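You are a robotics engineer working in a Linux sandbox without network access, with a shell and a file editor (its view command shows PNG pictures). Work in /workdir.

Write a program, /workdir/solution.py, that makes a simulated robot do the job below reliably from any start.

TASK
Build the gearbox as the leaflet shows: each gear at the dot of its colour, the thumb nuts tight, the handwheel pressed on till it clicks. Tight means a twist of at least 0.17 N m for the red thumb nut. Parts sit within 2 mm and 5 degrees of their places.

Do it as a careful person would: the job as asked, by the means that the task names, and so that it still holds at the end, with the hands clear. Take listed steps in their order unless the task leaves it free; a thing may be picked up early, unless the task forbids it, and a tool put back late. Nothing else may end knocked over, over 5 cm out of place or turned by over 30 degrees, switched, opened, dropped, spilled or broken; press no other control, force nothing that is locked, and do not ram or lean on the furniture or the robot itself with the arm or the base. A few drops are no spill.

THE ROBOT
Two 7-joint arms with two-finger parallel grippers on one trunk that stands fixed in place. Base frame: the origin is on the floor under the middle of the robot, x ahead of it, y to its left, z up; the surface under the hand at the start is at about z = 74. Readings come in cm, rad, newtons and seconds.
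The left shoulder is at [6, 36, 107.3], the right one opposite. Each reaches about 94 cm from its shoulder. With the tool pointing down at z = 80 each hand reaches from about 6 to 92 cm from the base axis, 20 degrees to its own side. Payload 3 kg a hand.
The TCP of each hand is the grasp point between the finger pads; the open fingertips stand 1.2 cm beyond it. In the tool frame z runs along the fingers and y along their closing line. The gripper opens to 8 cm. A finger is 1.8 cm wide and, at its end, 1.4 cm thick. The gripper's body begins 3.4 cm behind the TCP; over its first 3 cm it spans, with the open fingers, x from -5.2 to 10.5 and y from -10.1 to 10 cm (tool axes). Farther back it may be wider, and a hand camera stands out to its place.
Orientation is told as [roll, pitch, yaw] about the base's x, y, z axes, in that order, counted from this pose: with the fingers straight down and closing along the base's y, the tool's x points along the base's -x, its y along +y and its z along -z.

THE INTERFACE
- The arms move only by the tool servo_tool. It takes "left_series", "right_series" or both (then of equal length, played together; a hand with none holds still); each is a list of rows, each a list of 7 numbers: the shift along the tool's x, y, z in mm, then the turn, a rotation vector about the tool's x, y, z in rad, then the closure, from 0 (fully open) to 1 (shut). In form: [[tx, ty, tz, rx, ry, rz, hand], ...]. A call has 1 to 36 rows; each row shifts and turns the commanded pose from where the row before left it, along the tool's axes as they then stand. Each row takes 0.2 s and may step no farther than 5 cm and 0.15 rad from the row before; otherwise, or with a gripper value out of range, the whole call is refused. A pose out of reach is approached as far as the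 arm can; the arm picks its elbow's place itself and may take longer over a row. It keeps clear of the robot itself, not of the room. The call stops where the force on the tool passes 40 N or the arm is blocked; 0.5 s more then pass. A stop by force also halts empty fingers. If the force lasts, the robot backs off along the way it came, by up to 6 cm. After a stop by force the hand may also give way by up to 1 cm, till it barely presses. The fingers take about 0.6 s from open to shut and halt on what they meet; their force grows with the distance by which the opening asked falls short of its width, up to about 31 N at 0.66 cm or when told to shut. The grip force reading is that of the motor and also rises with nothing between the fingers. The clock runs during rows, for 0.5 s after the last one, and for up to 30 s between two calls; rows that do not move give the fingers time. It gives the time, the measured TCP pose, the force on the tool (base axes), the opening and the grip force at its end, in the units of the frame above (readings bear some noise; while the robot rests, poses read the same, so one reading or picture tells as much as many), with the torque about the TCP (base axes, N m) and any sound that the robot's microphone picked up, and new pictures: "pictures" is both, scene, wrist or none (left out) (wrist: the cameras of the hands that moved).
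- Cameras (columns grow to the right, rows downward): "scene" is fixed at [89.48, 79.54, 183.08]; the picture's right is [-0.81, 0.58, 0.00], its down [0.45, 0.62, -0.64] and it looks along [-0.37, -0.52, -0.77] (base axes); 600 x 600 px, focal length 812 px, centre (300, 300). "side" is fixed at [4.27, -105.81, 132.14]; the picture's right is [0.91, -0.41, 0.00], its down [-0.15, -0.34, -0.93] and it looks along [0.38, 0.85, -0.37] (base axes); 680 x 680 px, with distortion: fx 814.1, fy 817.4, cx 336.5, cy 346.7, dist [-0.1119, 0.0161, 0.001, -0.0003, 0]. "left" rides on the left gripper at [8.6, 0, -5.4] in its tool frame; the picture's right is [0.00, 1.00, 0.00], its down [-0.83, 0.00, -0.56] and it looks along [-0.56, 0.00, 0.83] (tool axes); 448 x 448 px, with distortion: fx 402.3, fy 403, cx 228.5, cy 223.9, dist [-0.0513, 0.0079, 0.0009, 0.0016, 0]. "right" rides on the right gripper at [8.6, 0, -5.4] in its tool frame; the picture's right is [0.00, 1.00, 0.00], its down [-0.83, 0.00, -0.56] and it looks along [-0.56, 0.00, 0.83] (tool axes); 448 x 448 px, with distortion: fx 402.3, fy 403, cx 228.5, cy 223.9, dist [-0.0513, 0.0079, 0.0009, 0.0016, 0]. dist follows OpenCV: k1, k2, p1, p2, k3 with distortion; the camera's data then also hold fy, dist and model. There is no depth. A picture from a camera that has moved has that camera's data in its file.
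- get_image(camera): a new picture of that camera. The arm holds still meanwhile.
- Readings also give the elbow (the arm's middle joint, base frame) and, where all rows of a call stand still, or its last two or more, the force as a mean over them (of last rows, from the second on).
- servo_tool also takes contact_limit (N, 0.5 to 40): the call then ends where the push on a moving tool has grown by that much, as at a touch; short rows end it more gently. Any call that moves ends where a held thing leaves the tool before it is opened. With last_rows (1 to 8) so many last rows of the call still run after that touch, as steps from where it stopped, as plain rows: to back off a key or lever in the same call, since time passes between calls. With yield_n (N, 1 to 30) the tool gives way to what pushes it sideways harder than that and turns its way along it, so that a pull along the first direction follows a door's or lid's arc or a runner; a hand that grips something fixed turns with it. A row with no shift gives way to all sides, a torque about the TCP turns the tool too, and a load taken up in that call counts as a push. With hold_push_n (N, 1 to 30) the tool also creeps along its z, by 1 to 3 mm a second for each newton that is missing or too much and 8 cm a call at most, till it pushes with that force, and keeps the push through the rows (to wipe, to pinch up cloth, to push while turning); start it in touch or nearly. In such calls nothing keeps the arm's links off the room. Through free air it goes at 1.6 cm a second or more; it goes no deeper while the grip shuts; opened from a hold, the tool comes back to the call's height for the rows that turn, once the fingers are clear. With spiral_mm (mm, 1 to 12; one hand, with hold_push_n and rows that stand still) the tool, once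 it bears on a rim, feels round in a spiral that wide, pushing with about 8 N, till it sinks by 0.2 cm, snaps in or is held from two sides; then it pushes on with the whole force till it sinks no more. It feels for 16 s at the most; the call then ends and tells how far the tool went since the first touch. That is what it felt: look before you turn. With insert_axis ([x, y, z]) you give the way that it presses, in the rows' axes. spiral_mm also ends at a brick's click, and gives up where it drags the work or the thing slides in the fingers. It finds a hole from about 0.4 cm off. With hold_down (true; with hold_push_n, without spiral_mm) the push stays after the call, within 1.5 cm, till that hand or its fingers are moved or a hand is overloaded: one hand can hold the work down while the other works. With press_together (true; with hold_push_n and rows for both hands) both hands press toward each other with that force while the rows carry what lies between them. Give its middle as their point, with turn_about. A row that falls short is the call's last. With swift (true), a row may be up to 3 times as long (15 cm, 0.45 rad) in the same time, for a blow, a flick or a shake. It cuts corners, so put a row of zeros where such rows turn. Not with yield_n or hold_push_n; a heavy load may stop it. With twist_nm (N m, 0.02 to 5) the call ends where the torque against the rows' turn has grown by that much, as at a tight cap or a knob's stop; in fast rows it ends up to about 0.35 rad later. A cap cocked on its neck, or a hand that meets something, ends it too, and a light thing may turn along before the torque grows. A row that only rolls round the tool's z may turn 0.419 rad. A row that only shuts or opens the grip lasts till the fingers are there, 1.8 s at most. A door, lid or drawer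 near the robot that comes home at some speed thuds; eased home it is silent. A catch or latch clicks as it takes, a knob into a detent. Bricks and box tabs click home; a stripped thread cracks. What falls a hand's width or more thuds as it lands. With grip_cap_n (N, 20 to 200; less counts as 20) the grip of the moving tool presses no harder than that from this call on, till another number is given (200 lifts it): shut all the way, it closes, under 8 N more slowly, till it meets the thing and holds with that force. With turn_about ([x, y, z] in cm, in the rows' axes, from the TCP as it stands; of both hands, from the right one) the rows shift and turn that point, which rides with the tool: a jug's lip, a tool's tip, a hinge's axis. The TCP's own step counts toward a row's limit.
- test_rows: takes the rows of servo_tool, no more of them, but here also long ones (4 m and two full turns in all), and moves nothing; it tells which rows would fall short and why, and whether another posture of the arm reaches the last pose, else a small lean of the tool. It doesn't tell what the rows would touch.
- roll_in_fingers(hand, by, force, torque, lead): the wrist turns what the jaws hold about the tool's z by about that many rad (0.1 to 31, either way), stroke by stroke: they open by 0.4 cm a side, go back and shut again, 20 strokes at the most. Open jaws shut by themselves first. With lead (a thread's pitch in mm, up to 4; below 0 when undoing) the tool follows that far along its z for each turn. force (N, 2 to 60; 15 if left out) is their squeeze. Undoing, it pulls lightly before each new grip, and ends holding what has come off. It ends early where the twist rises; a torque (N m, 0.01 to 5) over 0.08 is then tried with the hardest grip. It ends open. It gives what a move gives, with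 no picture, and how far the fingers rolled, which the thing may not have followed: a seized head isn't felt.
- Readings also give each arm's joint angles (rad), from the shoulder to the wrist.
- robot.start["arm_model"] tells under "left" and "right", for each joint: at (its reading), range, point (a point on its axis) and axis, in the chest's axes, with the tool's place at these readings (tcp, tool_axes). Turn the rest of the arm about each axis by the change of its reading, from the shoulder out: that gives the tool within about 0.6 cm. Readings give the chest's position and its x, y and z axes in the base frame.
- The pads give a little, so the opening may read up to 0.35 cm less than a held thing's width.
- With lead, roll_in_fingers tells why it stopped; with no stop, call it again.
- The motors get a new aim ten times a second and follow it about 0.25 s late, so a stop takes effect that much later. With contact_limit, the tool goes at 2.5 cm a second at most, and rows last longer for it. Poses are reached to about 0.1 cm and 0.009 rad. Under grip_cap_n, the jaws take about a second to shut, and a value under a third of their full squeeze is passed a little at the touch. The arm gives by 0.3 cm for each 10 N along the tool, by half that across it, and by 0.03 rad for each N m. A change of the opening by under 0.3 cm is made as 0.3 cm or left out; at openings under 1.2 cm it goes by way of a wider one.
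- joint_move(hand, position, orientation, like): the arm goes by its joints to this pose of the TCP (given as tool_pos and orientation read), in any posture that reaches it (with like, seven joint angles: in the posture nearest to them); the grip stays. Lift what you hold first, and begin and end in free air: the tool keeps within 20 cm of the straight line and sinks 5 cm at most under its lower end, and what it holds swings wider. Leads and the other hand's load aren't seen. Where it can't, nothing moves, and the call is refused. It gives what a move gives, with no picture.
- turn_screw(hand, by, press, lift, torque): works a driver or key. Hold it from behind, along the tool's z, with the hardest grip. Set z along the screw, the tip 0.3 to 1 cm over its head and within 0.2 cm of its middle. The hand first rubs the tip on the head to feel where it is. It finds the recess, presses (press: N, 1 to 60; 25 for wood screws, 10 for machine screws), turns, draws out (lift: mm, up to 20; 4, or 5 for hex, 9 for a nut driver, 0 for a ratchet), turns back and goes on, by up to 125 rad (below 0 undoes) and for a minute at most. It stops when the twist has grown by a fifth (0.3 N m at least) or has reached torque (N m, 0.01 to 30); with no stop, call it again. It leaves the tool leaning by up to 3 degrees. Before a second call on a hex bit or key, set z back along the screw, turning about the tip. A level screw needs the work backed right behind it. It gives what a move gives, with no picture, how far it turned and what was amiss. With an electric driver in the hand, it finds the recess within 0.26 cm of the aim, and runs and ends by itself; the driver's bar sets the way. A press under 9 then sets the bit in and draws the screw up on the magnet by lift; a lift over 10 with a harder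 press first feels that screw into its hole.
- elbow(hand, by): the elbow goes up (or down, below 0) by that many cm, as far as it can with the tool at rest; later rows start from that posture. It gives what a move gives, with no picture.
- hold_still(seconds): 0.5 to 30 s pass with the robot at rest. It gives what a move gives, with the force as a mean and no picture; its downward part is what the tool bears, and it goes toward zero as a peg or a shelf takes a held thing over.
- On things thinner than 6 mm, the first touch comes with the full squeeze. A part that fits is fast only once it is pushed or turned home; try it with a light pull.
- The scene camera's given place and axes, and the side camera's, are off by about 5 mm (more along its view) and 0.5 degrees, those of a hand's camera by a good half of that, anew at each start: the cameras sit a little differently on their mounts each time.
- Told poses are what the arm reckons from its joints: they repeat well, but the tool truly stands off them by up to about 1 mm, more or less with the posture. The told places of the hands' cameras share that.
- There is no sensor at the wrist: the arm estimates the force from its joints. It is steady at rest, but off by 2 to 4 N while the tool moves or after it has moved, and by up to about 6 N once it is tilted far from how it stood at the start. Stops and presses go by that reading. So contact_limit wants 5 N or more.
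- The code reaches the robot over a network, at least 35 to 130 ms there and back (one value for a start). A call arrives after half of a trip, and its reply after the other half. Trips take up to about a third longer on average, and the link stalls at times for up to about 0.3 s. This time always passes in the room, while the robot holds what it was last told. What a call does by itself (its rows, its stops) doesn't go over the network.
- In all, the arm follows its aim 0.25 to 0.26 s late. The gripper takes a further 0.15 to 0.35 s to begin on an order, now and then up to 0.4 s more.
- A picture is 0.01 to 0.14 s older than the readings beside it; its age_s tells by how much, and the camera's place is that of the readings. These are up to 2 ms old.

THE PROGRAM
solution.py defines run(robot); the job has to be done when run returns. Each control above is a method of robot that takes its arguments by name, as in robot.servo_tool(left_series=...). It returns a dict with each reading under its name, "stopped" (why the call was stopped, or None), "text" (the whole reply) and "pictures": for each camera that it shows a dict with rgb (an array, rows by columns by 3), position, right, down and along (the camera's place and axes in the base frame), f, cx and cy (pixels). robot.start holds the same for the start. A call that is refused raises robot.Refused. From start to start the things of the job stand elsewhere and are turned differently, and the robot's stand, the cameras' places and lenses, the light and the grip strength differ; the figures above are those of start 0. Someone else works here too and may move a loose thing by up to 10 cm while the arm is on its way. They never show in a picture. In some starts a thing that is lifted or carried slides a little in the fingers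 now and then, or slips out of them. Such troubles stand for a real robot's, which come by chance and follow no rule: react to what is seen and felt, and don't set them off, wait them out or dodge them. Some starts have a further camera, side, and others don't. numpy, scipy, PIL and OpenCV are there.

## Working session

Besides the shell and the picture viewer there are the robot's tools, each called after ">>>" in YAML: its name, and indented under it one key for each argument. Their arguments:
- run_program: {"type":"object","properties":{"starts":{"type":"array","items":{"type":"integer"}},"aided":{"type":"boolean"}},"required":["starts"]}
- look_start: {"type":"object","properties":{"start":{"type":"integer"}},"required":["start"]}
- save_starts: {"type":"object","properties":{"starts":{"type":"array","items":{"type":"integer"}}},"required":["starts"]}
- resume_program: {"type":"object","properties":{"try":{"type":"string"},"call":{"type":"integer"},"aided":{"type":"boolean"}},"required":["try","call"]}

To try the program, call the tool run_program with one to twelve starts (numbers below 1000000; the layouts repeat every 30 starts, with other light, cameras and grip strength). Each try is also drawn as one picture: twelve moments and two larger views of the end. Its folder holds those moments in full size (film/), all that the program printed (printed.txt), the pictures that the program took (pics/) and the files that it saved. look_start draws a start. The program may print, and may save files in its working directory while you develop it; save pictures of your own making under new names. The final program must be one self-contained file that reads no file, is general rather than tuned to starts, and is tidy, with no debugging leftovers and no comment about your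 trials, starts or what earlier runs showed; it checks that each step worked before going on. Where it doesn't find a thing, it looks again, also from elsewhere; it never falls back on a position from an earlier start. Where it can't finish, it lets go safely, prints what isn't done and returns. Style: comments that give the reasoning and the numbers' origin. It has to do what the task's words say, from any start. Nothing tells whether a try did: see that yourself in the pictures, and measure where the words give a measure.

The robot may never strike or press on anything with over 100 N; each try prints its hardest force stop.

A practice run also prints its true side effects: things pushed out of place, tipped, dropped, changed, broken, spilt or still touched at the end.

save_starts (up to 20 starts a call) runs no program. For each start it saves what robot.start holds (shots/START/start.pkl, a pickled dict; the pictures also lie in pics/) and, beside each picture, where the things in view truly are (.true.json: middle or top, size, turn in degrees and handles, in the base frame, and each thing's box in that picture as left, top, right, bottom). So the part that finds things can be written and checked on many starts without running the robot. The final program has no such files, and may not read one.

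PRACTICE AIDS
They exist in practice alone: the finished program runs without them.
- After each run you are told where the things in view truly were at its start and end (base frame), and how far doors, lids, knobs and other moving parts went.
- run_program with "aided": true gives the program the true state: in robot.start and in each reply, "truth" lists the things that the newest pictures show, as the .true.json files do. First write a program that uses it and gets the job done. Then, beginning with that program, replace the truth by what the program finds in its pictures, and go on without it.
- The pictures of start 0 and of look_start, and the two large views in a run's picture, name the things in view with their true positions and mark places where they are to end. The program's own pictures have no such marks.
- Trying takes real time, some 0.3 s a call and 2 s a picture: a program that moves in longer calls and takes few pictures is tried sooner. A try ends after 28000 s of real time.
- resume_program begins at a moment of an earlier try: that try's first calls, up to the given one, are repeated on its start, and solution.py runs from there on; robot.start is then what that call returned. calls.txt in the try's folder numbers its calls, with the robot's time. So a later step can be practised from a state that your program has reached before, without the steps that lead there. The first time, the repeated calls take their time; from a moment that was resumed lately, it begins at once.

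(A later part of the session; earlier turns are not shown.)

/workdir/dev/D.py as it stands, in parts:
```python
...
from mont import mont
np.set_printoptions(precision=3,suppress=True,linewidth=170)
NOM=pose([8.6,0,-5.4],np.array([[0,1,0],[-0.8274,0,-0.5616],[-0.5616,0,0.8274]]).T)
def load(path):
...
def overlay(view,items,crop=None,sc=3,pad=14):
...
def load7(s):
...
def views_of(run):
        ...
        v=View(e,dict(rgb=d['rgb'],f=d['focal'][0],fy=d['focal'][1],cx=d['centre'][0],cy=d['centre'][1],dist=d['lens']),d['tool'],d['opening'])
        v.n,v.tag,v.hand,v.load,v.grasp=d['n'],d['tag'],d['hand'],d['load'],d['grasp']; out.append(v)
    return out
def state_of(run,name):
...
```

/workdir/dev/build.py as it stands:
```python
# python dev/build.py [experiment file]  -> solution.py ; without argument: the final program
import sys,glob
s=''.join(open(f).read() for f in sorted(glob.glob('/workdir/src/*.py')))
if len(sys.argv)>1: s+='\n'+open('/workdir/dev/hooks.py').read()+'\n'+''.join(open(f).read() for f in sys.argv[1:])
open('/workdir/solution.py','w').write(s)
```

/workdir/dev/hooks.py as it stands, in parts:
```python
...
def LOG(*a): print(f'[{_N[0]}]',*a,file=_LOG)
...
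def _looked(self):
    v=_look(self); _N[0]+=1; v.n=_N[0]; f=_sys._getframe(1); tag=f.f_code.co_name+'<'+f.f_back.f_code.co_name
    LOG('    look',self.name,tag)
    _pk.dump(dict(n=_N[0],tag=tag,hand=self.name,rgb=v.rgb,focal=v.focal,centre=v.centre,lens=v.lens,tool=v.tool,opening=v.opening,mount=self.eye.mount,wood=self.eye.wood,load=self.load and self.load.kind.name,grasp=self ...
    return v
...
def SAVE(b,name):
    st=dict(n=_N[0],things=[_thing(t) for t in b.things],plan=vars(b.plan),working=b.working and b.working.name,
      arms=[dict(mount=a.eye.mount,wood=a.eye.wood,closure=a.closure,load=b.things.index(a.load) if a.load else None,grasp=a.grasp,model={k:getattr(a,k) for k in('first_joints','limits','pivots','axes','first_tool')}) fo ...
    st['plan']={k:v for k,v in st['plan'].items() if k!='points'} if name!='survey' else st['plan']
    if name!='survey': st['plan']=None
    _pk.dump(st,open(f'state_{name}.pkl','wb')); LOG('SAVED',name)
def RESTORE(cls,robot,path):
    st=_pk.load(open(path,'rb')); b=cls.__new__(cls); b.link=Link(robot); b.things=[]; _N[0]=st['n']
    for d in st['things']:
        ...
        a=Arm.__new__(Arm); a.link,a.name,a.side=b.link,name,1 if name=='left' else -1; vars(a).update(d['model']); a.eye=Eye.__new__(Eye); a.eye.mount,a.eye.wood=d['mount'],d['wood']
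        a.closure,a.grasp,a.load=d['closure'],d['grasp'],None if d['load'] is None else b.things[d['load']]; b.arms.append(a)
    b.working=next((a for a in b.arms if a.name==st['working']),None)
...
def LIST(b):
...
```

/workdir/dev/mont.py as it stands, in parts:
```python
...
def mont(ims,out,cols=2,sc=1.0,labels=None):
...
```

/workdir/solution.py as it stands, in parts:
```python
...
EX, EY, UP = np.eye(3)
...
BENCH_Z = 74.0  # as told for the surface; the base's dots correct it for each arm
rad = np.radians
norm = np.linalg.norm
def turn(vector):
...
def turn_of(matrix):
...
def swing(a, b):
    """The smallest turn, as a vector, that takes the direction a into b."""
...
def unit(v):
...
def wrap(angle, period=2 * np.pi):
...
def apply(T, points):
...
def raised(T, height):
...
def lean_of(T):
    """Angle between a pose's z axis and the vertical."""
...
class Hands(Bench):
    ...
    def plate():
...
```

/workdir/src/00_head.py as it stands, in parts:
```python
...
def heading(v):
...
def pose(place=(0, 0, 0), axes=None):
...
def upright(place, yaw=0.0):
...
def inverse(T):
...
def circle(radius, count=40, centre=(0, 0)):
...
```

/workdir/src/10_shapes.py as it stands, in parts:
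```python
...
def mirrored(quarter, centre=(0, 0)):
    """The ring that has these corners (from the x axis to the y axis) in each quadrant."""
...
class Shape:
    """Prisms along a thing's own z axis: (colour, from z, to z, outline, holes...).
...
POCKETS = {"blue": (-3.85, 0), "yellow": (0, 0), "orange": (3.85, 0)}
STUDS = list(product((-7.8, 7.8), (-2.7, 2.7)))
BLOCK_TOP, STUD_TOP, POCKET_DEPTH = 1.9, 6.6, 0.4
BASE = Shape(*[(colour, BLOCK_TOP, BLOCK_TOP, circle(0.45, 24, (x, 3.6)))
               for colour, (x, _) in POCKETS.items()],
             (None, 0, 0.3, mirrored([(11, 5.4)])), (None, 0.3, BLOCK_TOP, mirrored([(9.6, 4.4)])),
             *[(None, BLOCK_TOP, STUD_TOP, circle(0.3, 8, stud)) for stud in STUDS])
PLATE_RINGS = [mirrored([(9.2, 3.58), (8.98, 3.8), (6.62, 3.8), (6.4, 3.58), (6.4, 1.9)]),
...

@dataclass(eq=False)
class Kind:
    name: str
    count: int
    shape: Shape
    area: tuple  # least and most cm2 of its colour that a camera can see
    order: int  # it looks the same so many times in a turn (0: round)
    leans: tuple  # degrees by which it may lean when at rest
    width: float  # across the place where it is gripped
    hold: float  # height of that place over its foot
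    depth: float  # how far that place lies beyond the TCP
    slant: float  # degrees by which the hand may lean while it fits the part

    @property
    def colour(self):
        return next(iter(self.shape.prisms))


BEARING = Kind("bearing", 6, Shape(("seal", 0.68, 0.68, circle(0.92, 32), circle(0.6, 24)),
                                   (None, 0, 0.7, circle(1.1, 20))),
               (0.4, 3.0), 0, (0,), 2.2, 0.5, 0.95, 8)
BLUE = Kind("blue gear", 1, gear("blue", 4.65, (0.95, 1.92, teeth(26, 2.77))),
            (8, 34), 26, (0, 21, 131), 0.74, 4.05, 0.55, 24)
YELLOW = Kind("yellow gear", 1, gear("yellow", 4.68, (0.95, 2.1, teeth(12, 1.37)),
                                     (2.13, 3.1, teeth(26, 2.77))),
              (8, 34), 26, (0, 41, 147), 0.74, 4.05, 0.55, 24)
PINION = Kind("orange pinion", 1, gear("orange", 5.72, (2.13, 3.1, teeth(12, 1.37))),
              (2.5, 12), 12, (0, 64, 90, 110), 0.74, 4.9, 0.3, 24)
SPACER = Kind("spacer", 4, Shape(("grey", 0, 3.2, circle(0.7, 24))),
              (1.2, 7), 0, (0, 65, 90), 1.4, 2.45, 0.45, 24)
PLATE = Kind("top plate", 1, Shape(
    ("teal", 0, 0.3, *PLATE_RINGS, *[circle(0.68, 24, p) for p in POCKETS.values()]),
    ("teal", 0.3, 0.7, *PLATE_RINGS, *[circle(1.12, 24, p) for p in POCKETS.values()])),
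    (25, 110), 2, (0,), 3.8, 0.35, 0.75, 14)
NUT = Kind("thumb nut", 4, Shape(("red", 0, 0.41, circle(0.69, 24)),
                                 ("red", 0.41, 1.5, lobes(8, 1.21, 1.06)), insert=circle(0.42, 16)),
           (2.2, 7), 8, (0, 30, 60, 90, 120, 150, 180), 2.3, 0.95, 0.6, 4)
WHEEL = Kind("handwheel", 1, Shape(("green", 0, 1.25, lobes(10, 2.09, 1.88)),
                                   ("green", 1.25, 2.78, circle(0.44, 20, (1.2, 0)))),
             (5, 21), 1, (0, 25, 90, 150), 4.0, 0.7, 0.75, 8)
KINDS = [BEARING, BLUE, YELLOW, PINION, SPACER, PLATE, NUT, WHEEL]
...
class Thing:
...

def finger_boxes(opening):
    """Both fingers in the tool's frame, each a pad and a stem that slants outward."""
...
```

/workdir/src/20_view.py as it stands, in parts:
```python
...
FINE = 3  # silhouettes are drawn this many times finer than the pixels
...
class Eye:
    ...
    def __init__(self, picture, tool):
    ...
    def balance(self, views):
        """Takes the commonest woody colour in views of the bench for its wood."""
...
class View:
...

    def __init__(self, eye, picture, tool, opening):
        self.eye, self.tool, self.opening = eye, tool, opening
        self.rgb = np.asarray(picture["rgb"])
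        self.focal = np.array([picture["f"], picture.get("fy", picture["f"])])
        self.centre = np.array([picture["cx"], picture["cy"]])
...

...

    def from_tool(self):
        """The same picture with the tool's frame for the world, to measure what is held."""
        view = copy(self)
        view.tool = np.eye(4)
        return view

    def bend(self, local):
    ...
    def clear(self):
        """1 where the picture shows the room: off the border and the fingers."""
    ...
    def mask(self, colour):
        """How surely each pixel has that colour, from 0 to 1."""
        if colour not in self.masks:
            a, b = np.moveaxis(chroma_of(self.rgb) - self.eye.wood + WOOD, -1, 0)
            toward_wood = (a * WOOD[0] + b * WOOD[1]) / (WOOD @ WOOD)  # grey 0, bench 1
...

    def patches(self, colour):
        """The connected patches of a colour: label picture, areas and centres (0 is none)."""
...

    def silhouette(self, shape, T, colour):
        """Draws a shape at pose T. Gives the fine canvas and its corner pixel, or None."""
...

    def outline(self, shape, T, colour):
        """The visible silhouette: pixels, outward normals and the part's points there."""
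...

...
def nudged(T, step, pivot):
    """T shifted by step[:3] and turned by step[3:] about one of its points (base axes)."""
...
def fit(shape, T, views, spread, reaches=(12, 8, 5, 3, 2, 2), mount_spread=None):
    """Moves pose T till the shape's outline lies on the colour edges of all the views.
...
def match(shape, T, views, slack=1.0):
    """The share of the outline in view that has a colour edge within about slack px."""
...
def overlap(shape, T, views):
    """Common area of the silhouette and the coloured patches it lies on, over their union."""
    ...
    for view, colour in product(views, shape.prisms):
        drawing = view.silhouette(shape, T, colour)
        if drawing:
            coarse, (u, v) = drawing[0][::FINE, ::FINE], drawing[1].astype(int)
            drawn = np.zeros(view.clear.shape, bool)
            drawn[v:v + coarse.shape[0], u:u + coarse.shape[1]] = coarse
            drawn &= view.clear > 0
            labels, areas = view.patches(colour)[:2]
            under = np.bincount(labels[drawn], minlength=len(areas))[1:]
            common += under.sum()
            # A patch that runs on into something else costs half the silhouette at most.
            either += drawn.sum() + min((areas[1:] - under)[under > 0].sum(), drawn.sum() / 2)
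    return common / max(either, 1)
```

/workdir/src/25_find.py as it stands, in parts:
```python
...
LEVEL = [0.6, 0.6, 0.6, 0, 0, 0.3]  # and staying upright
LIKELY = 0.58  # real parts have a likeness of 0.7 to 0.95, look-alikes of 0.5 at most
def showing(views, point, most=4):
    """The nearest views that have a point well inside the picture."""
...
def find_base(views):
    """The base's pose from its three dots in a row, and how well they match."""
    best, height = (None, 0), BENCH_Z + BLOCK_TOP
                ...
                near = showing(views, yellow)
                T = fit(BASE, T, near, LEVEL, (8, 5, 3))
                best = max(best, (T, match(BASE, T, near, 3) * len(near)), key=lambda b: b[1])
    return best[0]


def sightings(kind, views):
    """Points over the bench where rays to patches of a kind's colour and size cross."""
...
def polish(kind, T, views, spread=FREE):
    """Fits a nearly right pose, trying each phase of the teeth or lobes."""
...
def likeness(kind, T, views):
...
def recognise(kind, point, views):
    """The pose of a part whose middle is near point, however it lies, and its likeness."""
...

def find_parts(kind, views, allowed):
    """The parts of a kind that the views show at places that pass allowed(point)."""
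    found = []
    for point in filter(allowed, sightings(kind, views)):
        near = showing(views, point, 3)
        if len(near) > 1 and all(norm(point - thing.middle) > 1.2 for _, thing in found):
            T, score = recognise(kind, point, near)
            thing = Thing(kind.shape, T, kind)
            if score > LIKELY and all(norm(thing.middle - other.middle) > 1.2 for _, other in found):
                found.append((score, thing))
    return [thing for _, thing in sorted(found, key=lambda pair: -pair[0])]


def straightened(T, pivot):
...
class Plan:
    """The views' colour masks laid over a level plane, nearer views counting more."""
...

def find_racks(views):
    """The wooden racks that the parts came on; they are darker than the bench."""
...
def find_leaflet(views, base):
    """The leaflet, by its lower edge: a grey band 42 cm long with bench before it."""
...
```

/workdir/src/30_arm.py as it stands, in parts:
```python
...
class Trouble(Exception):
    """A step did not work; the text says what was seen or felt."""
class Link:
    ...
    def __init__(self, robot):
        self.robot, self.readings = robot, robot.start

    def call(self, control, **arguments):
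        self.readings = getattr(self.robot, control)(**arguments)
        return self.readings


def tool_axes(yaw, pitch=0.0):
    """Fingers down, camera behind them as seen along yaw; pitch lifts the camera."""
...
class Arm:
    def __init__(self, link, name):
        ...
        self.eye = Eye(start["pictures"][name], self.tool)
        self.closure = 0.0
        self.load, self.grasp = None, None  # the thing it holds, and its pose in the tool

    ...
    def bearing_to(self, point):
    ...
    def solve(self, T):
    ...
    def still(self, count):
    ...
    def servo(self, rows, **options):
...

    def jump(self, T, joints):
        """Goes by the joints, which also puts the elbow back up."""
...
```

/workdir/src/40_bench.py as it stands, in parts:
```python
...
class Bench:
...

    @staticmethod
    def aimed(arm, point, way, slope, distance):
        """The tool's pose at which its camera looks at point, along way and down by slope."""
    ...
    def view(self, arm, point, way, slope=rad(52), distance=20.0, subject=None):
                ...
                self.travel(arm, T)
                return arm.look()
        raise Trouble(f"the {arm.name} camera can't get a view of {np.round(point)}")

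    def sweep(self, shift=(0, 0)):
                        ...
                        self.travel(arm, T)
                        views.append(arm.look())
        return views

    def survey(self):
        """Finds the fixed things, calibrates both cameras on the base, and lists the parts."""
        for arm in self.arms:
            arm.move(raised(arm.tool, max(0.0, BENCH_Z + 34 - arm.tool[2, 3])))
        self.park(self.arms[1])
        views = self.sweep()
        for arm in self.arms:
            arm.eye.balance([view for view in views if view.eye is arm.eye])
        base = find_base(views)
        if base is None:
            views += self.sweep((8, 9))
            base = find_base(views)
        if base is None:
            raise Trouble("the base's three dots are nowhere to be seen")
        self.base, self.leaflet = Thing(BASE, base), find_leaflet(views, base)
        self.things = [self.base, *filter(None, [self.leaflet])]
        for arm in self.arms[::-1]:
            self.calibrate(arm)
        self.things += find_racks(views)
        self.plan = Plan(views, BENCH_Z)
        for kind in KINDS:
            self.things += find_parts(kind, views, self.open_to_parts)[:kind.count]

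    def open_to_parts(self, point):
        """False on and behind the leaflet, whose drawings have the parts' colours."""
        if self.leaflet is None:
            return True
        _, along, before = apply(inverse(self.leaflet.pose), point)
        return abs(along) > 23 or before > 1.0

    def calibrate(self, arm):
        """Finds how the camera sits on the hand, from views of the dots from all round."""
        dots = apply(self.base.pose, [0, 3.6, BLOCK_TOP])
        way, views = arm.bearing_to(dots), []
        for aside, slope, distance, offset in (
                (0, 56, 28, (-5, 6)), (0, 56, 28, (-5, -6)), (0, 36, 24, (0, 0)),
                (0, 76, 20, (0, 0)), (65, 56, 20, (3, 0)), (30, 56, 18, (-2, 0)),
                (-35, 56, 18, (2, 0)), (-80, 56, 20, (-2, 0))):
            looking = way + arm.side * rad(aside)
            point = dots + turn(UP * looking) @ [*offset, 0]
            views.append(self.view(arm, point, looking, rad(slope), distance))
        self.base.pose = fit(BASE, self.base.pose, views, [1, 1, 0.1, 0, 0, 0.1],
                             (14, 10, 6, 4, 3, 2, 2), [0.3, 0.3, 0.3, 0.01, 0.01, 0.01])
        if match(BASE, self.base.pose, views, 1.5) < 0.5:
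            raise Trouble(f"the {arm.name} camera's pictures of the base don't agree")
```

View /workdir/v/a.png

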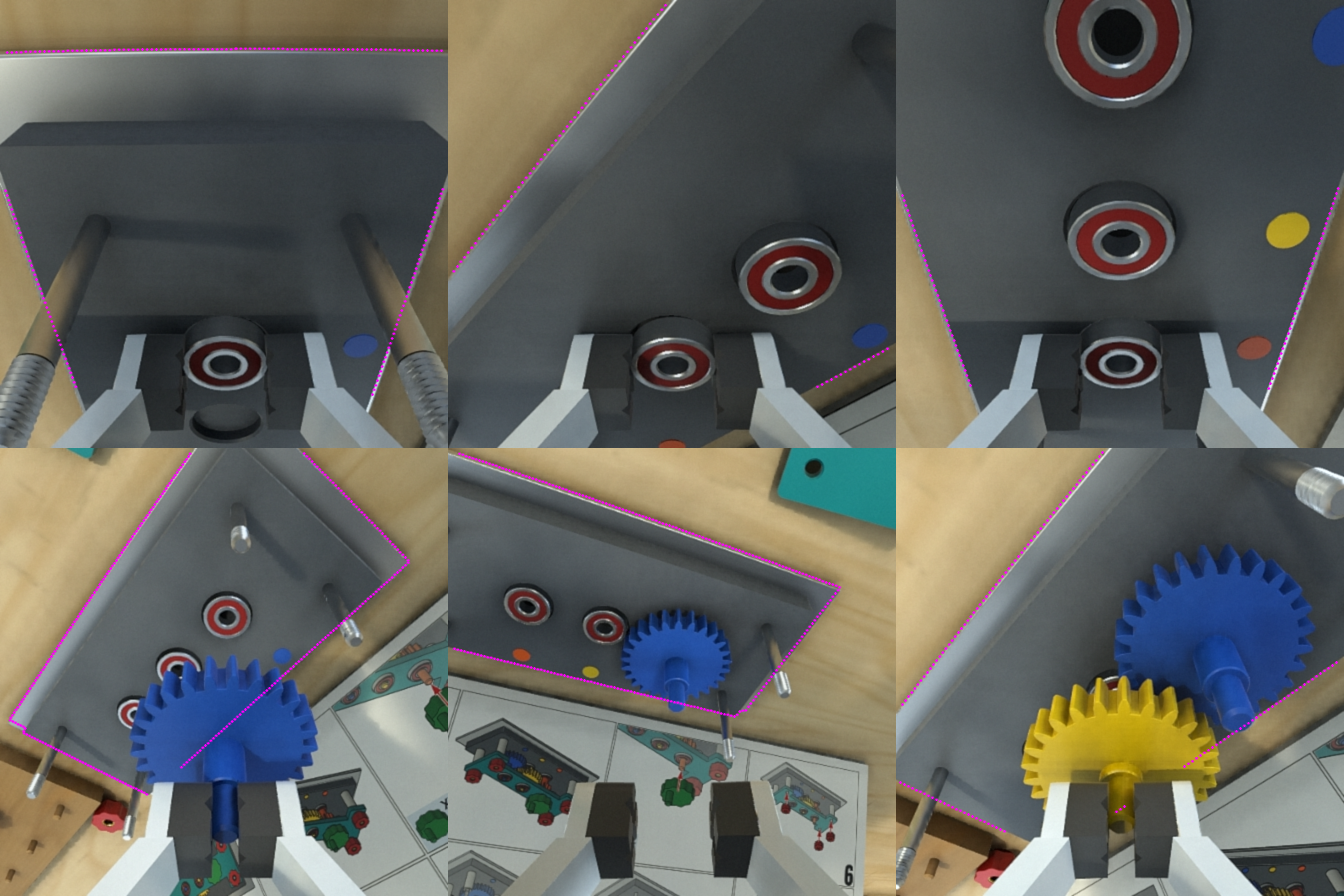

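```bash
cd /workdir && cat > dev/t.py <<'EOF'
exec(open('dev/D.py').read())
jobs=[]
for s in (2,3,6,11,16,17,20,22,26):
    V,e,T,B=load7(s)
    for h in B:
        for v in [v for v in V if v.hand==h and v.tag=='cal'][::2]: jobs.append((s,B[h],v))
print(len(jobs), np.round([B[2,3] for s,B,v in jobs[::4]],2))
def mk(fx,fy,fz,bx,by): return Shape(("grey",fz,fz,mirrored([(fx,fy)])),("grey",1.9,1.9,mirrored([(bx,by)])))
par=dict(fx=11,fy=5.4,fz=.3,bx=9.6,by=4.4)
def score(par):
    S=mk(**par); return np.mean([match(S,B,[v],1.0) for s,B,v in jobs])
best=score(par); print(best)
for step in (.06,.03):
  for k in par:
    for sg in (1,-1):
        while True:
            p=dict(par); p[k]=round(p[k]+sg*step,3); sc=score(p)
            if sc>best+1e-3: best,par=sc,p
            else: break
  print(best,par)
S=mk(**par); R=[]
for s,B,v in jobs:
    T=fit(S,B@upright([.2,-.2,0],.01),[v],[.3,.3,0,0,0,.02],(10,6,4,2,2)); d=inverse(B)@T
    R.append([s,*d[:2,3],np.degrees(heading(d[:,0])),match(S,T,[v],1.5)])
R=np.array(R); print(np.percentile(abs(R[:,1:]),[5,50,80,95,100],axis=0))
EOF
time python dev/t.py
```

```text
72 [74.02 73.99 74.02 74.01 74.08 73.96 74.05 74.02 74.1  73.97 74.06 74.03 73.91 74.09 73.98 74.02 74.   74.04]
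0.6256114348768553
0.7391843864248787 {'fx': 11, 'fy': 5.34, 'fz': 0.42, 'bx': 9.6, 'by': 4.4}
0.8627135898838184 {'fx': 11, 'fy': 5.4, 'fz': 0.48, 'bx': 9.6, 'by': 4.37}
[[0.003 0.002 0.006 0.834]
 [0.019 0.012 0.064 0.934]
 [0.037 0.027 0.122 0.956]
 [0.049 0.034 0.18  0.962]
 [0.09  0.073 0.267 0.965]]
real	0m15.662s
user	0m15.172s
sys	0m1.210s
```

```bash
cd /workdir && cat > dev/t.py <<'EOF'
exec(open('dev/D.py').read())
L=state_of('013_start0','plate'); pl=[t for t in L if t.kind is PLATE][0].pose; B0=L[0].pose
V=[v for v in views_of('013_start0')+views_of('014_start0') if v.n in (423,425,440,442,456,458,472,474,488,490,504)]
OUT=Shape(("grey",.5,.5,mirrored([(11,5.4)])),("grey",1.9,1.9,mirrored([(9.6,4.37)])))
ims=[]
for v in V:
    P=fit(PLATE.shape,pl,[v],[.3,.3,0,0,0,.02],(8,5,3,2,2)); B=fit(OUT,B0,[v],[.3,.3,0,0,0,.02],(8,5,3,2,2)); o=[]; it=[]
    for c,top in (('blue',4.65),('yellow',4.68),('orange',5.72)):
        S=Shape((c,top-.55,top-.05,circle(.38,20)),(c,top,top,circle(.32,20))); T0=B@pose([*POCKETS[c],1.6]); T=fit(S,T0,[v],[.2,.2,0,0,0,0],(6,4,2,2)); it.append((S,T))
        o.append('%s %.2f'%((inverse(T0)@T)[:2,3].round(2),match(S,T,[v])))
    print(v.n,v.hand[0],'base',(inverse(B0)@B)[:2,3].round(2),round(match(OUT,B,[v],1.5),2),'plate-base',(inverse(B)@P)[:2,3].round(2),round(match(PLATE.shape,P,[v]),2),*o)
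    if v.n in(425,440): ims.append(overlay(v,it,sc=600))
mont(ims,'v/a.png',2)
EOF
python dev/t.py
```

```text
423 l base [ 0.11 -0.02] 0.86 plate-base [-0.11  0.02] 0.82 [-0.12 -0.15] 0.20 [-0.15  0.05] 0.55 [-0.14  0.06] 0.56
425 l base [0.06 0.  ] 0.55 plate-base [ 0.02 -0.03] 0.78 [-0.01 -0.  ] 0.67 [0.   0.02] 0.69 [-0.01  0.02] 0.67
440 r base [-0.07  0.07] 0.72 plate-base [ 0.12 -0.04] 0.63 [ 0.08 -0.02] 0.59 [ 0.09 -0.02] 0.56 [0.06 0.  ] 0.63
442 r base [-0.09  0.04] 0.44 plate-base [ 0.11 -0.03] 0.62 [0. 0.] 0.00 [0.08 0.  ] 0.59 [ 0.09 -0.31] 0.31
456 r base [-0.1   0.08] 0.72 plate-base [0.07 0.04] 0.67 [-0.04  0.09] 0.30 [ 0.1  -0.02] 0.47 [ 0.17 -0.32] 0.51
458 r base [-0.14  0.09] 0.75 plate-base [0.08 0.05] 0.75 [-0.04  0.04] 0.49 [0.14 0.01] 0.57 [ 0.15 -0.32] 0.51
472 r base [0.06 0.08] 0.5 plate-base [-0.07  0.01] 0.59 [0.05 0.09] 0.07 [-0.02 -0.04] 0.51 [-0.06 -0.21] 0.32
474 r base [-0.04  0.01] 0.45 plate-base [0.03 0.05] 0.56 [0. 0.] 0.00 [ 0.25 -0.12] 0.14 [ 0.13 -0.3 ] 0.64
488 r base [-0.01  0.07] 0.76 plate-base [0.01 0.03] 0.62 [-0.2  0.1] 0.35 [-0.11  0.13] 0.47 [0.05 0.01] 0.61
490 r base [-0.03  0.09] 0.79 plate-base [-0.01  0.04] 0.72 [-0.16  0.04] 0.41 [-0.14  0.09] 0.35 [ 0.04 -0.  ] 0.70
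504 r base [0.01 0.06] 0.73 plate-base [0.01 0.04] 0.49 [0. 0.] 0.00 [-0.19  0.12] 0.24 [0.03 0.01] 0.62
```

View /workdir/v/a.png

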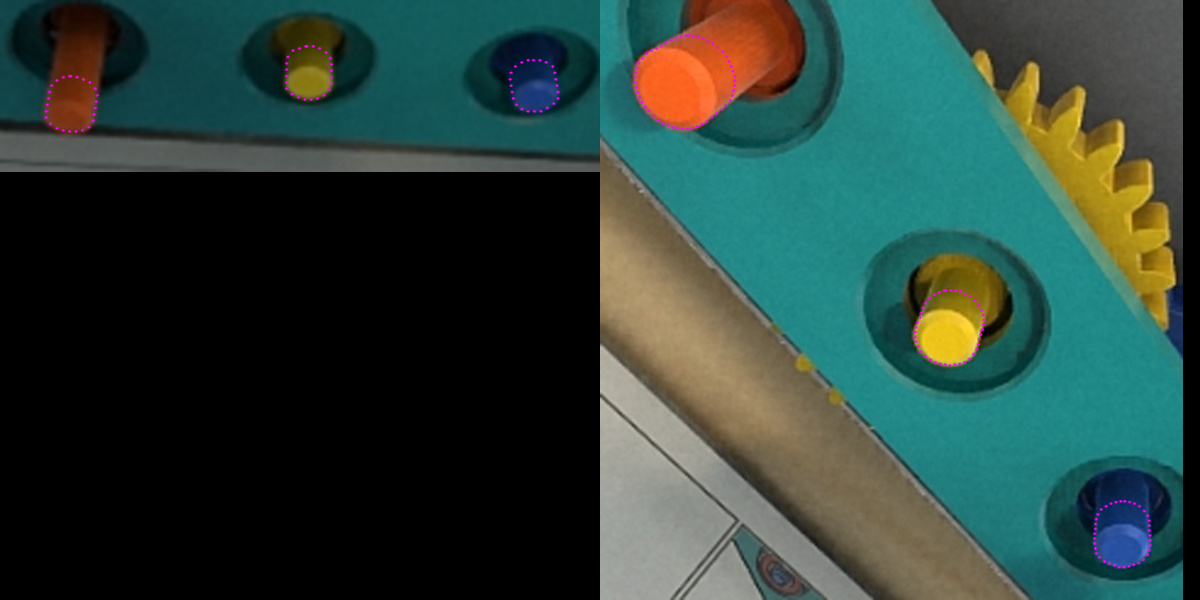

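```bash
cd /workdir && python - <<'EOF'
def sub(p,*pairs):
    s=open(p).read()
    for a,b in pairs:
        assert s.count(a)==1,(p,a,s.count(a)); s=s.replace(a,b)
    open(p,'w').write(s)
sub('src/10_shapes.py',
('''BASE = Shape(*[(colour, BLOCK_TOP, BLOCK_TOP, circle(0.45, 24, (x, 3.6)))
               for colour, (x, _) in POCKETS.items()],
             (None, 0, 0.3, mirrored([(11, 5.4)])), (None, 0.3, BLOCK_TOP, mirrored([(9.6, 4.4)])),
''','''FLANGE, BLOCK = mirrored([(11, 5.4)]), mirrored([(9.6, 4.38)])
DOT_PRISMS = [(colour, BLOCK_TOP, BLOCK_TOP, circle(0.45, 24, (x, 3.6)))
              for colour, (x, _) in POCKETS.items()]
DOTS = Shape(*DOT_PRISMS)
# The base's walls mirror the bench, so only its two top faces count as grey.
BASE = Shape(*DOT_PRISMS, ("grey", 0.5, 0.5, FLANGE), ("grey", BLOCK_TOP, BLOCK_TOP, BLOCK),
             (None, 0, 0.5, FLANGE), (None, 0.5, BLOCK_TOP, BLOCK),
'''),
('(0.4, 3.0), 0, (0,), 2.2, 0.5, 0.95, 8)','(0.4, 3.0), 0, (0,), 2.2, 0.5, 0.97, 8)'),
('0.74, 4.9, 0.3, 24)','0.74, 4.9, 0.3, 50)'),
('Shape(("grey", 0, 3.2, circle(0.7, 24))),','Shape(("white", 0, 3.2, circle(0.7, 24))),'),
('1.4, 2.45, 0.45, 24)','1.4, 2.45, 0.45, 50)'),
('''def finger_boxes(''','''@dataclass
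class Seat:
    kind: Kind
    place: tuple  # of the part's foot, in the base's frame
    entry: float  # on its way down, the part can first meet something this far over it
    home: float  # a part that gets this near to it is surely in


def tip_of(gear_kind):
    """The chamfered top of a gear's shaft, which is all that shows over the plate."""
    top, colour = gear_kind.shape.ends[1], gear_kind.colour
    return Shape((colour, top - 0.55, top - 0.05, circle(0.38, 20)),
                 (colour, top, top, circle(0.32, 20)))


# The stack: a shaft's collar rests on its bearing, the spacers on the block, the plate on
# the spacers, the nuts on the plate, and the wheel just over the pinion's top bearing.
GEARS = [BLUE, YELLOW, PINION]
GEAR_Z, PLATE_Z = BLOCK_TOP - POCKET_DEPTH + 0.1, BLOCK_TOP + 3.2
SEATS = [
    *[Seat(BEARING, (*p, BLOCK_TOP - POCKET_DEPTH), POCKET_DEPTH, 0.22) for p in POCKETS.values()],
    *[Seat(kind, (*POCKETS[kind.colour], GEAR_Z), 0.6 if kind is BLUE else 1.0, 0.3)
      for kind in GEARS],
    *[Seat(SPACER, (*stud, BLOCK_TOP), STUD_TOP - BLOCK_TOP, 0.6) for stud in STUDS],
    Seat(PLATE, (0, 0, PLATE_Z), GEAR_Z + PINION.shape.ends[1] - PLATE_Z, 0.3),
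    *[Seat(BEARING, (*POCKETS[kind.colour], PLATE_Z + 0.3),
           GEAR_Z + kind.shape.ends[1] - PLATE_Z - 0.3, 0.22) for kind in GEARS],
    *[Seat(NUT, (*STUDS[n], PLATE_Z + 0.7), STUD_TOP - PLATE_Z - 0.7, 0.72) for n in (0, 3, 1, 2)],
    Seat(WHEEL, (*POCKETS["orange"], PLATE_Z + 1.05), 1.25, 1.0)]


def finger_boxes('''))
sub('src/20_view.py',
('''    def __init__(self, eye, picture, tool, opening):
        self.eye, self.tool, self.opening = eye, tool, opening
''','''    def __init__(self, eye, picture, tool, opening):
        self.eye, self.tool, self.opening = eye, tool, opening
        self.base = None  # the base's pose, once known
'''),
('''    def from_tool(self):
        """The same picture with the tool's frame for the world, to measure what is held."""
        view = copy(self)
        view.tool = np.eye(4)
        return view
''','''    def seen_from(self, frame):
        """The same picture with another frame for the world."""
        view = copy(self)
        view.tool = inverse(frame) @ self.tool
        view.base = None if self.base is None else inverse(frame) @ self.base
        return view
'''),
('''        if colour not in self.masks:
            a, b =''','''        if colour == "white" and colour not in self.masks:
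            self.masks[colour] = self.mask("grey") * self.brighter_than_base()
        if colour not in self.masks:
            a, b ='''),
('''    def patches(self, colour):''','''    def brighter_than_base(self):
        """1 off the base; on it, how surely a pixel is lighter than the base's dark grey."""
        sure = np.ones(self.rgb.shape[:2], np.float32)
        region = None if self.base is None else self.footprint(BASE, self.base, "grey")
        if region is not None and np.sum(region & (self.mask("grey") > 0.5)) > 200:
            light = cv2.GaussianBlur(self.rgb.mean(2), (0, 0), 0.7)
            dark = np.median(light[region & (self.mask("grey") > 0.5)])
            region = cv2.dilate(region.astype(np.uint8), np.ones((7, 7))) > 0
            sure[region] = np.clip((light[region] / dark - 1.15) / 0.4, 0, 1)
        return sure

    def patches(self, colour):'''),
('''    def outline(self, shape, T, colour):''','''    def footprint(self, shape, T, colour):
        """The pixels off the fingers that a shape covers."""
        drawn, drawing = np.zeros(self.clear.shape, bool), self.silhouette(shape, T, colour)
        if drawing:
            coarse, (u, v) = drawing[0][::FINE, ::FINE], drawing[1].astype(int)
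            drawn[v:v + coarse.shape[0], u:u + coarse.shape[1]] = coarse
        return drawn & (self.clear > 0)

    def outline(self, shape, T, colour):'''),
('''        drawing = view.silhouette(shape, T, colour)
        if drawing:
            coarse, (u, v) = drawing[0][::FINE, ::FINE], drawing[1].astype(int)
            drawn = np.zeros(view.clear.shape, bool)
            drawn[v:v + coarse.shape[0], u:u + coarse.shape[1]] = coarse
            drawn &= view.clear > 0
            labels, areas = view.patches(colour)[:2]
            under = np.bincount(labels[drawn], minlength=len(areas))[1:]
            common += under.sum()
            # A patch that runs on into something else costs half the silhouette at most.
            either += drawn.sum() + min((areas[1:] - under)[under > 0].sum(), drawn.sum() / 2)
''','''        drawn = view.footprint(shape, T, colour)
        labels, areas = view.patches(colour)[:2]
        under = np.bincount(labels[drawn], minlength=len(areas))[1:]
        common += under.sum()
        # A patch that runs on into something else costs half the silhouette at most.
        either += drawn.sum() + min((areas[1:] - under)[under > 0].sum(), drawn.sum() / 2)
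'''))
sub('src/25_find.py',
('''T = fit(BASE, T, near, LEVEL, (8, 5, 3))
                best = max(best, (T, match(BASE, T, near, 3) * len(near)), key=lambda b: b[1])''','''T = fit(DOTS, T, near, LEVEL, (8, 5, 3))
                best = max(best, (T, match(DOTS, T, near, 3) * len(near)), key=lambda b: b[1])'''),
('''    """The base's pose from its three dots in a row, and how well they match."""''','''    """The base's pose from its three dots in a row, or None."""'''),
('''def find_racks(views):''','''def find_moved_base(views, old):
    """Where the base's grey outline is now; gears may hide its dots by then."""
    plan = Plan(views, BENCH_Z + 1)
    layer = plan.share["grey"] + 1 - plan.share["bench"] - plan.share["rack"]
    layer[norm((plan.points - old[:3, 3])[..., :2], axis=-1) > 26] = 0
    T = plan.search(layer, FLANGE, heading(old[:, 0]) + rad(np.arange(-45, 46, 3)))[1]
    return fit(BASE, T, showing(views, T[:3, 3]), [1, 1, 0, 0, 0, 0.1], (12, 8, 5, 3))


def find_racks(views):'''))
sub('src/30_arm.py',
('''        self.robot, self.readings = robot, robot.start
''','''        self.robot, self.readings, self.heard = robot, robot.start, ""
'''),
('''        self.readings = getattr(self.robot, control)(**arguments)
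''','''        self.readings = getattr(self.robot, control)(**arguments)
        self.heard += "".join(line for line in self.readings["text"].splitlines()
                              if "sound" in line)
'''),
('''        self.closure = 0.0
''','''        self.closure, self.level = 0.0, BENCH_Z  # level: the bench's height as this arm sees it
'''),
('''    def jump(self''','''    def push(self, force, rows=6, **options):
        """Presses straight down with that force, however the hand leans."""
        return self.servo(self.still(rows), hold_push_n=force,
                          insert_axis=(-self.tool[2, :3]).tolist(), **options)

    def jump(self'''))
s=open('src/40_bench.py').read()
a=s.index('    def survey(self):'); b=s.index('    def open_to_parts(')
s=s[:a]+'''    def survey(self):
        """Finds the fixed things, calibrates both cameras on the base, and lists the parts."""
        for arm in self.arms:
            arm.move(raised(arm.tool, max(0.0, BENCH_Z + 34 - arm.tool[2, 3])))
        self.park(self.arms[1])
        views = self.sweep()
        for arm in self.arms:
            arm.eye.balance([view for view in views if view.eye is arm.eye])
        base = find_base(views)
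        if base is None:
            views += self.sweep((8, 9))
            base = find_base(views)
        if base is None:
            raise Trouble("the base's three dots are nowhere to be seen")
        self.base, self.leaflet = Thing(BASE, base, fitted=True), find_leaflet(views, base)
        self.things = [self.base, *filter(None, [self.leaflet])]
        for arm in self.arms[::-1]:
            self.calibrate(arm)
        self.list_loose(views)

    def list_loose(self, views):
        """Puts what the views show in the place of all that was known of loose things."""
        for view in views:
            view.base = self.base.pose
        self.plan = Plan(views, BENCH_Z)
        self.things = [t for t in self.things if t.fitted or t is self.leaflet]
        self.things += find_racks(views)
        for kind in KINDS:
            self.add_parts(kind, views)

    def add_parts(self, kind, views):
        known = [thing for thing in self.things if thing.kind is kind]
        if len(known) < kind.count:
            found = find_parts(kind, views, lambda point: self.open_to_parts(point), known)
            self.things += found[:kind.count - len(known)]

    def take_stock(self):
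        """Looks over the whole bench anew."""
        views = self.sweep()
        near = showing(views, self.base.middle)
        if match(BASE, self.base.pose, near, 3) < 0.35:
            self.shift_gearbox(find_moved_base(views, self.base.pose) @ inverse(self.base.pose))
        self.list_loose(views)

    def shift_gearbox(self, change):
        for thing in self.things:
            if thing.fitted:
                thing.pose = change @ thing.pose

    def track_gearbox(self, arm, views):
        """Follows the base, which slides a little when pushed, by its outline or the plate's."""
        self.shift_gearbox(pose(UP * (arm.level - self.base.pose[2, 3])))
        mark = next((t for t in self.things if t.fitted and t.kind is PLATE), self.base)
        T = fit(mark.shape, mark.pose, views, [0.3, 0.3, 0, 0, 0, 0.02], (14, 8, 5, 3, 2))
        if match(mark.shape, T, views, 1.5) < 0.25:
            raise Trouble("the gearbox is not where it was")
        if mark is self.base:  # the dots are truer than the outline
            T = fit(DOTS, T, views, [0.05, 0.05, 0, 0, 0, 0.002], (3, 2))
        self.shift_gearbox(T @ inverse(mark.pose))

'''+s[b:]
s=s.replace("lambda point: self.open_to_parts(point)","self.open_to_parts")
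s=s.replace('''        self.base.pose = fit(BASE, self.base.pose, views, [1, 1, 0.1''','''        self.base.pose = fit(DOTS, self.base.pose, views, [1, 1, 0.1''')
s=s.replace('''        if match(BASE, self.base.pose, views, 1.5) < 0.5:''','''        arm.level = self.base.pose[2, 3]
        if match(DOTS, self.base.pose, views, 1.5) < 0.5:''')
s=s.replace('''                return arm.look()
''','''                return self.look(arm)
''').replace("views.append(arm.look())","views.append(self.look(arm))")
s=s.replace('''    @staticmethod
    def aimed(''','''    def look(self, arm):
        view = arm.look()
        view.base = self.base and self.base.pose
        return view

    @staticmethod
    def aimed(''')
open('src/40_bench.py','w').write(s)
sub('src/25_find.py',
('''def find_parts(kind, views, allowed):
    """The parts of a kind that the views show at places that pass allowed(point)."""
    found = []
    for point in filter(allowed, sightings(kind, views)):
        near = showing(views, point, 3)
        if len(near) > 1 and all(norm(point - thing.middle) > 1.2 for _, thing in found):
            T, score = recognise(kind, point, near)
            thing = Thing(kind.shape, T, kind)
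            if score > LIKELY and all(norm(thing.middle - other.middle) > 1.2 for _, other in found):
                found.append((score, thing))
    return [thing for _, thing in sorted(found, key=lambda pair: -pair[0])]
''','''def find_parts(kind, views, allowed, known=()):
    """Further parts of a kind at places that pass allowed(point), the likeliest first."""
    scores = {}

    def new(point):
        return all(norm(point - other.middle) > 1.2 for other in [*known, *scores])

    for point in filter(allowed, sightings(kind, views)):
        near = showing(views, point, 3)
        if len(near) > 1 and new(point):
            T, score = recognise(kind, point, near)
            thing = Thing(kind.shape, T, kind)
            if score > LIKELY and new(thing.middle):
                scores[thing] = score
    return sorted(scores, key=scores.get, reverse=True)
'''))
EOF
cat > src/50_hands.py <<'EOF'

# ---------------------------------------------------------------- taking and carrying

JAW_ROOM = 1.0  # the jaws open this much wider than the part
HOVER = 5.0  # the last look is taken from this far before a grasp
TOUCH = 8  # N; the force reading wanders by up to 5 N in free air
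PITCHES = (0, 6, 12, 20, 30, 40, 46, 56, 66, 80, 95, 110, 122, 134, 142)
DETOUR = 15  # cost of a grasp after which the part must be set down and taken anew
STROKE = np.pi / 2  # a nut is turned by two lobes at a time


def tilt_of(tool):
    """Angle between the fingers and straight down."""
    return np.pi - lean_of(tool)


def squared(kind, grasp):
    """Shutting pads centre a part between them and turn its axis square to their line."""
    axis, held = grasp[:3, 2], UP * kind.hold
    shift = -EY * apply(grasp, held)[1]
    return nudged(grasp, np.r_[shift, swing(axis, unit(axis * [1, 0, 1]))], held)


class Hands(Bench):
    """Chooses grasps, picks parts up and sets them down."""

    def strain(self, arm, tool, opening, cloud):
        """The cost of working at a tool pose: little room, or the camera turned far round."""
        fingers, body = clearance(tool, opening, cloud)
        if fingers < 0.04 or body < 0.35:
            return np.inf
        round_about = wrap(heading(-tool[:3, 0]) - arm.bearing_to(tool[:3, 3]) + arm.side * 0.4)
        return 6 * (0.7 - min(fingers, 0.7)) + (2 - min(body, 2)) + 0.3 * abs(round_about)

    @staticmethod
    def reaches(arm, tool, rise=HOVER):
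        return all(arm.solve(T) is not None for T in (tool, raised(tool, rise)))

    def placing(self, arm, grasp, seat):
        """The best turn about a seat's axis for fitting a held part: (cost, tool, rise).

        rise is how far over the seat the part is let go. Only a spacer may be let go
        early, as its stud guides it the rest of the way.
        """
        kind, foot = seat.kind, apply(self.base.pose, seat.place)
        spins = (0, np.pi) if kind is PLATE else rad(np.arange(0, 360, 15))
        tools = [self.base.pose @ upright(seat.place, spin) @ inverse(grasp) for spin in spins]
        if tilt_of(tools[0]) > rad(kind.slant):
            return np.inf, None, 0
        cloud = self.cloud(foot)
        cloud = cloud[norm((cloud - foot)[:, :2], axis=1) > 0.7]  # less what it goes on
        swept = round(STROKE / spins[1]) + 1 if kind is NUT else 1
        for rise in (0, 1.5, 3) if kind is SPACER else (0,):
            costs = [self.strain(arm, raised(T, rise + 0.3), kind.width + JAW_ROOM, cloud)
                     for T in tools]
            costs = np.max([np.roll(costs, back) for back in range(swept)], 0)
            for index in np.argsort(costs)[:np.isfinite(costs).sum()]:
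                if all(self.reaches(arm, tools[index - back], self.hover(seat))
                       for back in range(swept)):
                    return costs[index] + rise, tools[index], rise
        return np.inf, None, 0

    @staticmethod
    def hover(seat):
        """From this far over a seat, the camera sees both the held part and the gearbox."""
        return max(6.0, seat.entry + 3)

    @staticmethod
    def grips(thing, axes, shift):
        """Tool poses with these axes round a part, each with its price; full grips first.

        Near the bench the pads may have to take the part less deep, or by their lower
        corner, or with the jaws 5 degrees nearer to level than the part lies.
        """
        kind, centre = thing.kind, apply(thing.pose, [shift, 0, thing.kind.hold])
        levelled = axes @ turn(EX * np.clip(axes[2, 1], -rad(5), rad(5)))
        corner = -0.45 * np.sign(axes[2, 0]) * (abs(axes[2, 0]) > 0.15)
        for price, turned, aside, less in (
                (0, axes, 0, 0), (0.5, axes, 0, 0.15), (1, levelled, corner, 0),
                (1.5, levelled, corner, 0.15), (2.5, levelled, corner, 0.3)):
            yield price, pose(centre, turned) @ pose([-aside, 0, -min(kind.depth + less, 1.02)])

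    def grasping(self, arm, thing, seat):
        """The best grasp of a part, as its pose in the tool's frame: (cost, grasp)."""
        kind, cloud, own = thing.kind, self.cloud(thing.middle), thing.cloud
        spins = (0, np.pi) if kind is PLATE else rad(np.arange(0, 360, 7.5))
        shifts = (0, 2, -2, 3.8, -3.8) if kind is PLATE else (0,)
        lobe = {NUT: np.pi / 4, WHEEL: np.pi / 5}.get(kind)
        opening, shut = kind.width + JAW_ROOM, [*finger_boxes(kind.width + 0.3)]
        best = (np.inf, None)
        if norm((thing.middle - arm.pivots[0])[:2]) > 92:
            return best
        for pitch in sorted({sign * p for p in PITCHES for sign in (1, -1)}, key=abs):
            if abs(pitch) / 4 + (DETOUR if abs(pitch) > kind.slant else 0) > best[0]:
                break
            options = []
            for spin, shift in product(spins, shifts):
                axes = thing.pose[:3, :3] @ tool_axes(spin, rad(pitch))
                if tilt_of(axes) > rad(52) or abs(axes[2, 1]) > 0.42:
                    continue
                cost = abs(pitch) / 4 + abs(shift) / 3 + 3 * abs(axes[2, 1])
                if lobe:  # the pads should meet two lobes each, or the part turns
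                    cost += abs(wrap(spin + np.pi / 2 - lobe / 2, lobe)) * 2
                for price, tool in self.grips(thing, axes, shift):
                    strain = self.strain(arm, tool, opening, cloud)
                    if strain < np.inf and gaps(shut, tool, own).min() > 0:
                        options.append((cost + price + strain, tool))
                        break
            for cost, tool in sorted(options, key=lambda option: option[0]):
                if cost < best[0] and self.reaches(arm, tool) and all(
                        min(clearance(T, opening, cloud)) > 0.04
                        for T in (backed(tool, 1), backed(tool, 2.5), backed(tool, HOVER))
                        ) and arm.solve(backed(tool, HOVER)) is not None:
                    grasp = inverse(tool) @ thing.pose
                    cost += min(self.placing(arm, squared(kind, grasp), seat)[0], DETOUR)
                    best = min(best, (cost, grasp), key=lambda option: option[0])
                    break
        return best

    def inspect(self, arm, thing):
        """Looks at a part from two sides and takes its pose from those pictures."""
        kind, expected = thing.kind, thing.middle
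        way = arm.bearing_to(expected) - arm.side * rad(15)
        views = [self.view(arm, expected, way + rad(aside), rad(50),
                           17 + 1.1 * thing.shape.radius, thing) for aside in (-38, 38)]
        T, score = recognise(kind, expected, views)
        if score < LIKELY:  # it may have toppled
            others = [other for other in self.things if other.kind is kind and other is not thing]
            near = find_parts(kind, views, lambda point: norm(point - expected) < 4, others)
            if not near:
                raise Trouble(f"the {kind.name} is not where it was seen")
            T = near[0].pose
        thing.pose = T

    def settle(self, arm, goal, tolerance=0.05):
        """The joints stick a little, so what is left of a move is tried again."""
        for _ in range(3):
            if norm(arm.tool[:2, 3] - goal[:2, 3]) < tolerance:
                break
            arm.move(goal)

    def pick(self, arm, thing, grasp):
        kind = thing.kind
        arm.set_jaws(kind.width + JAW_ROOM + 1)
        self.travel(arm, backed(thing.pose @ inverse(grasp), HOVER))
        views = [self.look(arm)]
        thing.pose = fit(kind.shape, thing.pose, views, [0.1, 0.1, 0.02, 0, 0, 0.02], (4, 3, 2, 2))
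        if likeness(kind, thing.pose, views) < LIKELY - 0.15:
            raise Trouble(f"the {kind.name} has moved")
        tool = thing.pose @ inverse(grasp)
        arm.set_jaws(kind.width + JAW_ROOM)
        arm.move(tool, contact_limit=TOUCH + 1)
        if norm(arm.tool[:3, 3] - tool[:3, 3]) > 0.3:
            arm.move(backed(tool, HOVER))
            raise Trouble(f"the hand met something on its way to the {kind.name}")
        arm.set_jaws(0)
        if not -0.4 < arm.opening - kind.width < 0.3:
            width = arm.opening
            self.let_go(arm, kind)
            raise Trouble(f"the jaws shut to {width} cm, which is not the {kind.name}")
        arm.load, arm.grasp = thing, squared(kind, inverse(arm.tool) @ thing.pose)
        if arm.move(raised(arm.tool, HOVER), step=1.0):
            raise Trouble(f"the {kind.name} did not come up with the hand")
        self.regard(arm, self.look(arm))

    def regard(self, arm, view):
        """Measures how the part sits in the fingers now, as it may have slid or tipped."""
        kind, held = arm.load.kind, view.tool @ arm.grasp
        if arm.opening < kind.width / 2:
            raise Trouble(f"the {kind.name} has slipped out of the fingers")
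        views, options = [view.seen_from(held)], []
        steady, slid = [0.05, 0.05, 0.15, 0, 0, 0.1], [0.12, 0.12, 0.4, 0.08, 0.08, 0.2]
        for spread, slide in ((steady, 0), (slid, 0), (slid, 0.5), (slid, 1.0)):
            T = fit(kind.shape, pose(-held[2, :3] * slide), views, spread, (10, 6, 4, 2, 2))
            T = polish(kind, T, views, np.multiply(spread, [0.3] * 5 + [1]))
            options.append((likeness(kind, T, views) - 0.07 * (spread is slid), T))
            if options[0][0] > 0.85:
                break
        score, T = max(options, key=lambda option: option[0])
        if score > LIKELY:  # a spacer can't be made out before the white leaflet
            arm.grasp = arm.grasp @ T

    def let_go(self, arm, kind):
        """Opens the jaws and draws the hand back along its fingers."""
        arm.set_jaws(kind.width + JAW_ROOM)
        if arm.load:
            arm.load.pose, arm.load = arm.tool @ arm.grasp, None
        arm.move(backed(arm.tool, HOVER + 1))

    def free_spots(self, radius, near):
        """Places on bare bench with room for a part and the fingers; the handiest first."""
        cells = 2 * int((radius + 2) / Plan.CELL) + 1
        bare = cv2.erode(cv2.blur(self.plan.share["bench"], (5, 5)), np.ones((cells, cells)))
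        spots = self.plan.points[::8, ::8][bare[::8, ::8] > 0.6]
        room = cKDTree(self.cloud()[:, :2]).query(spots[:, :2])[0] - radius
        # Both arms work with their fingers straight down from 36 to 74 cm off a shoulder.
        stretch = sum(np.maximum(np.abs(norm((spots - arm.pivots[0])[:, :2], axis=1) - 55) - 15, 0)
                      for arm in self.arms)
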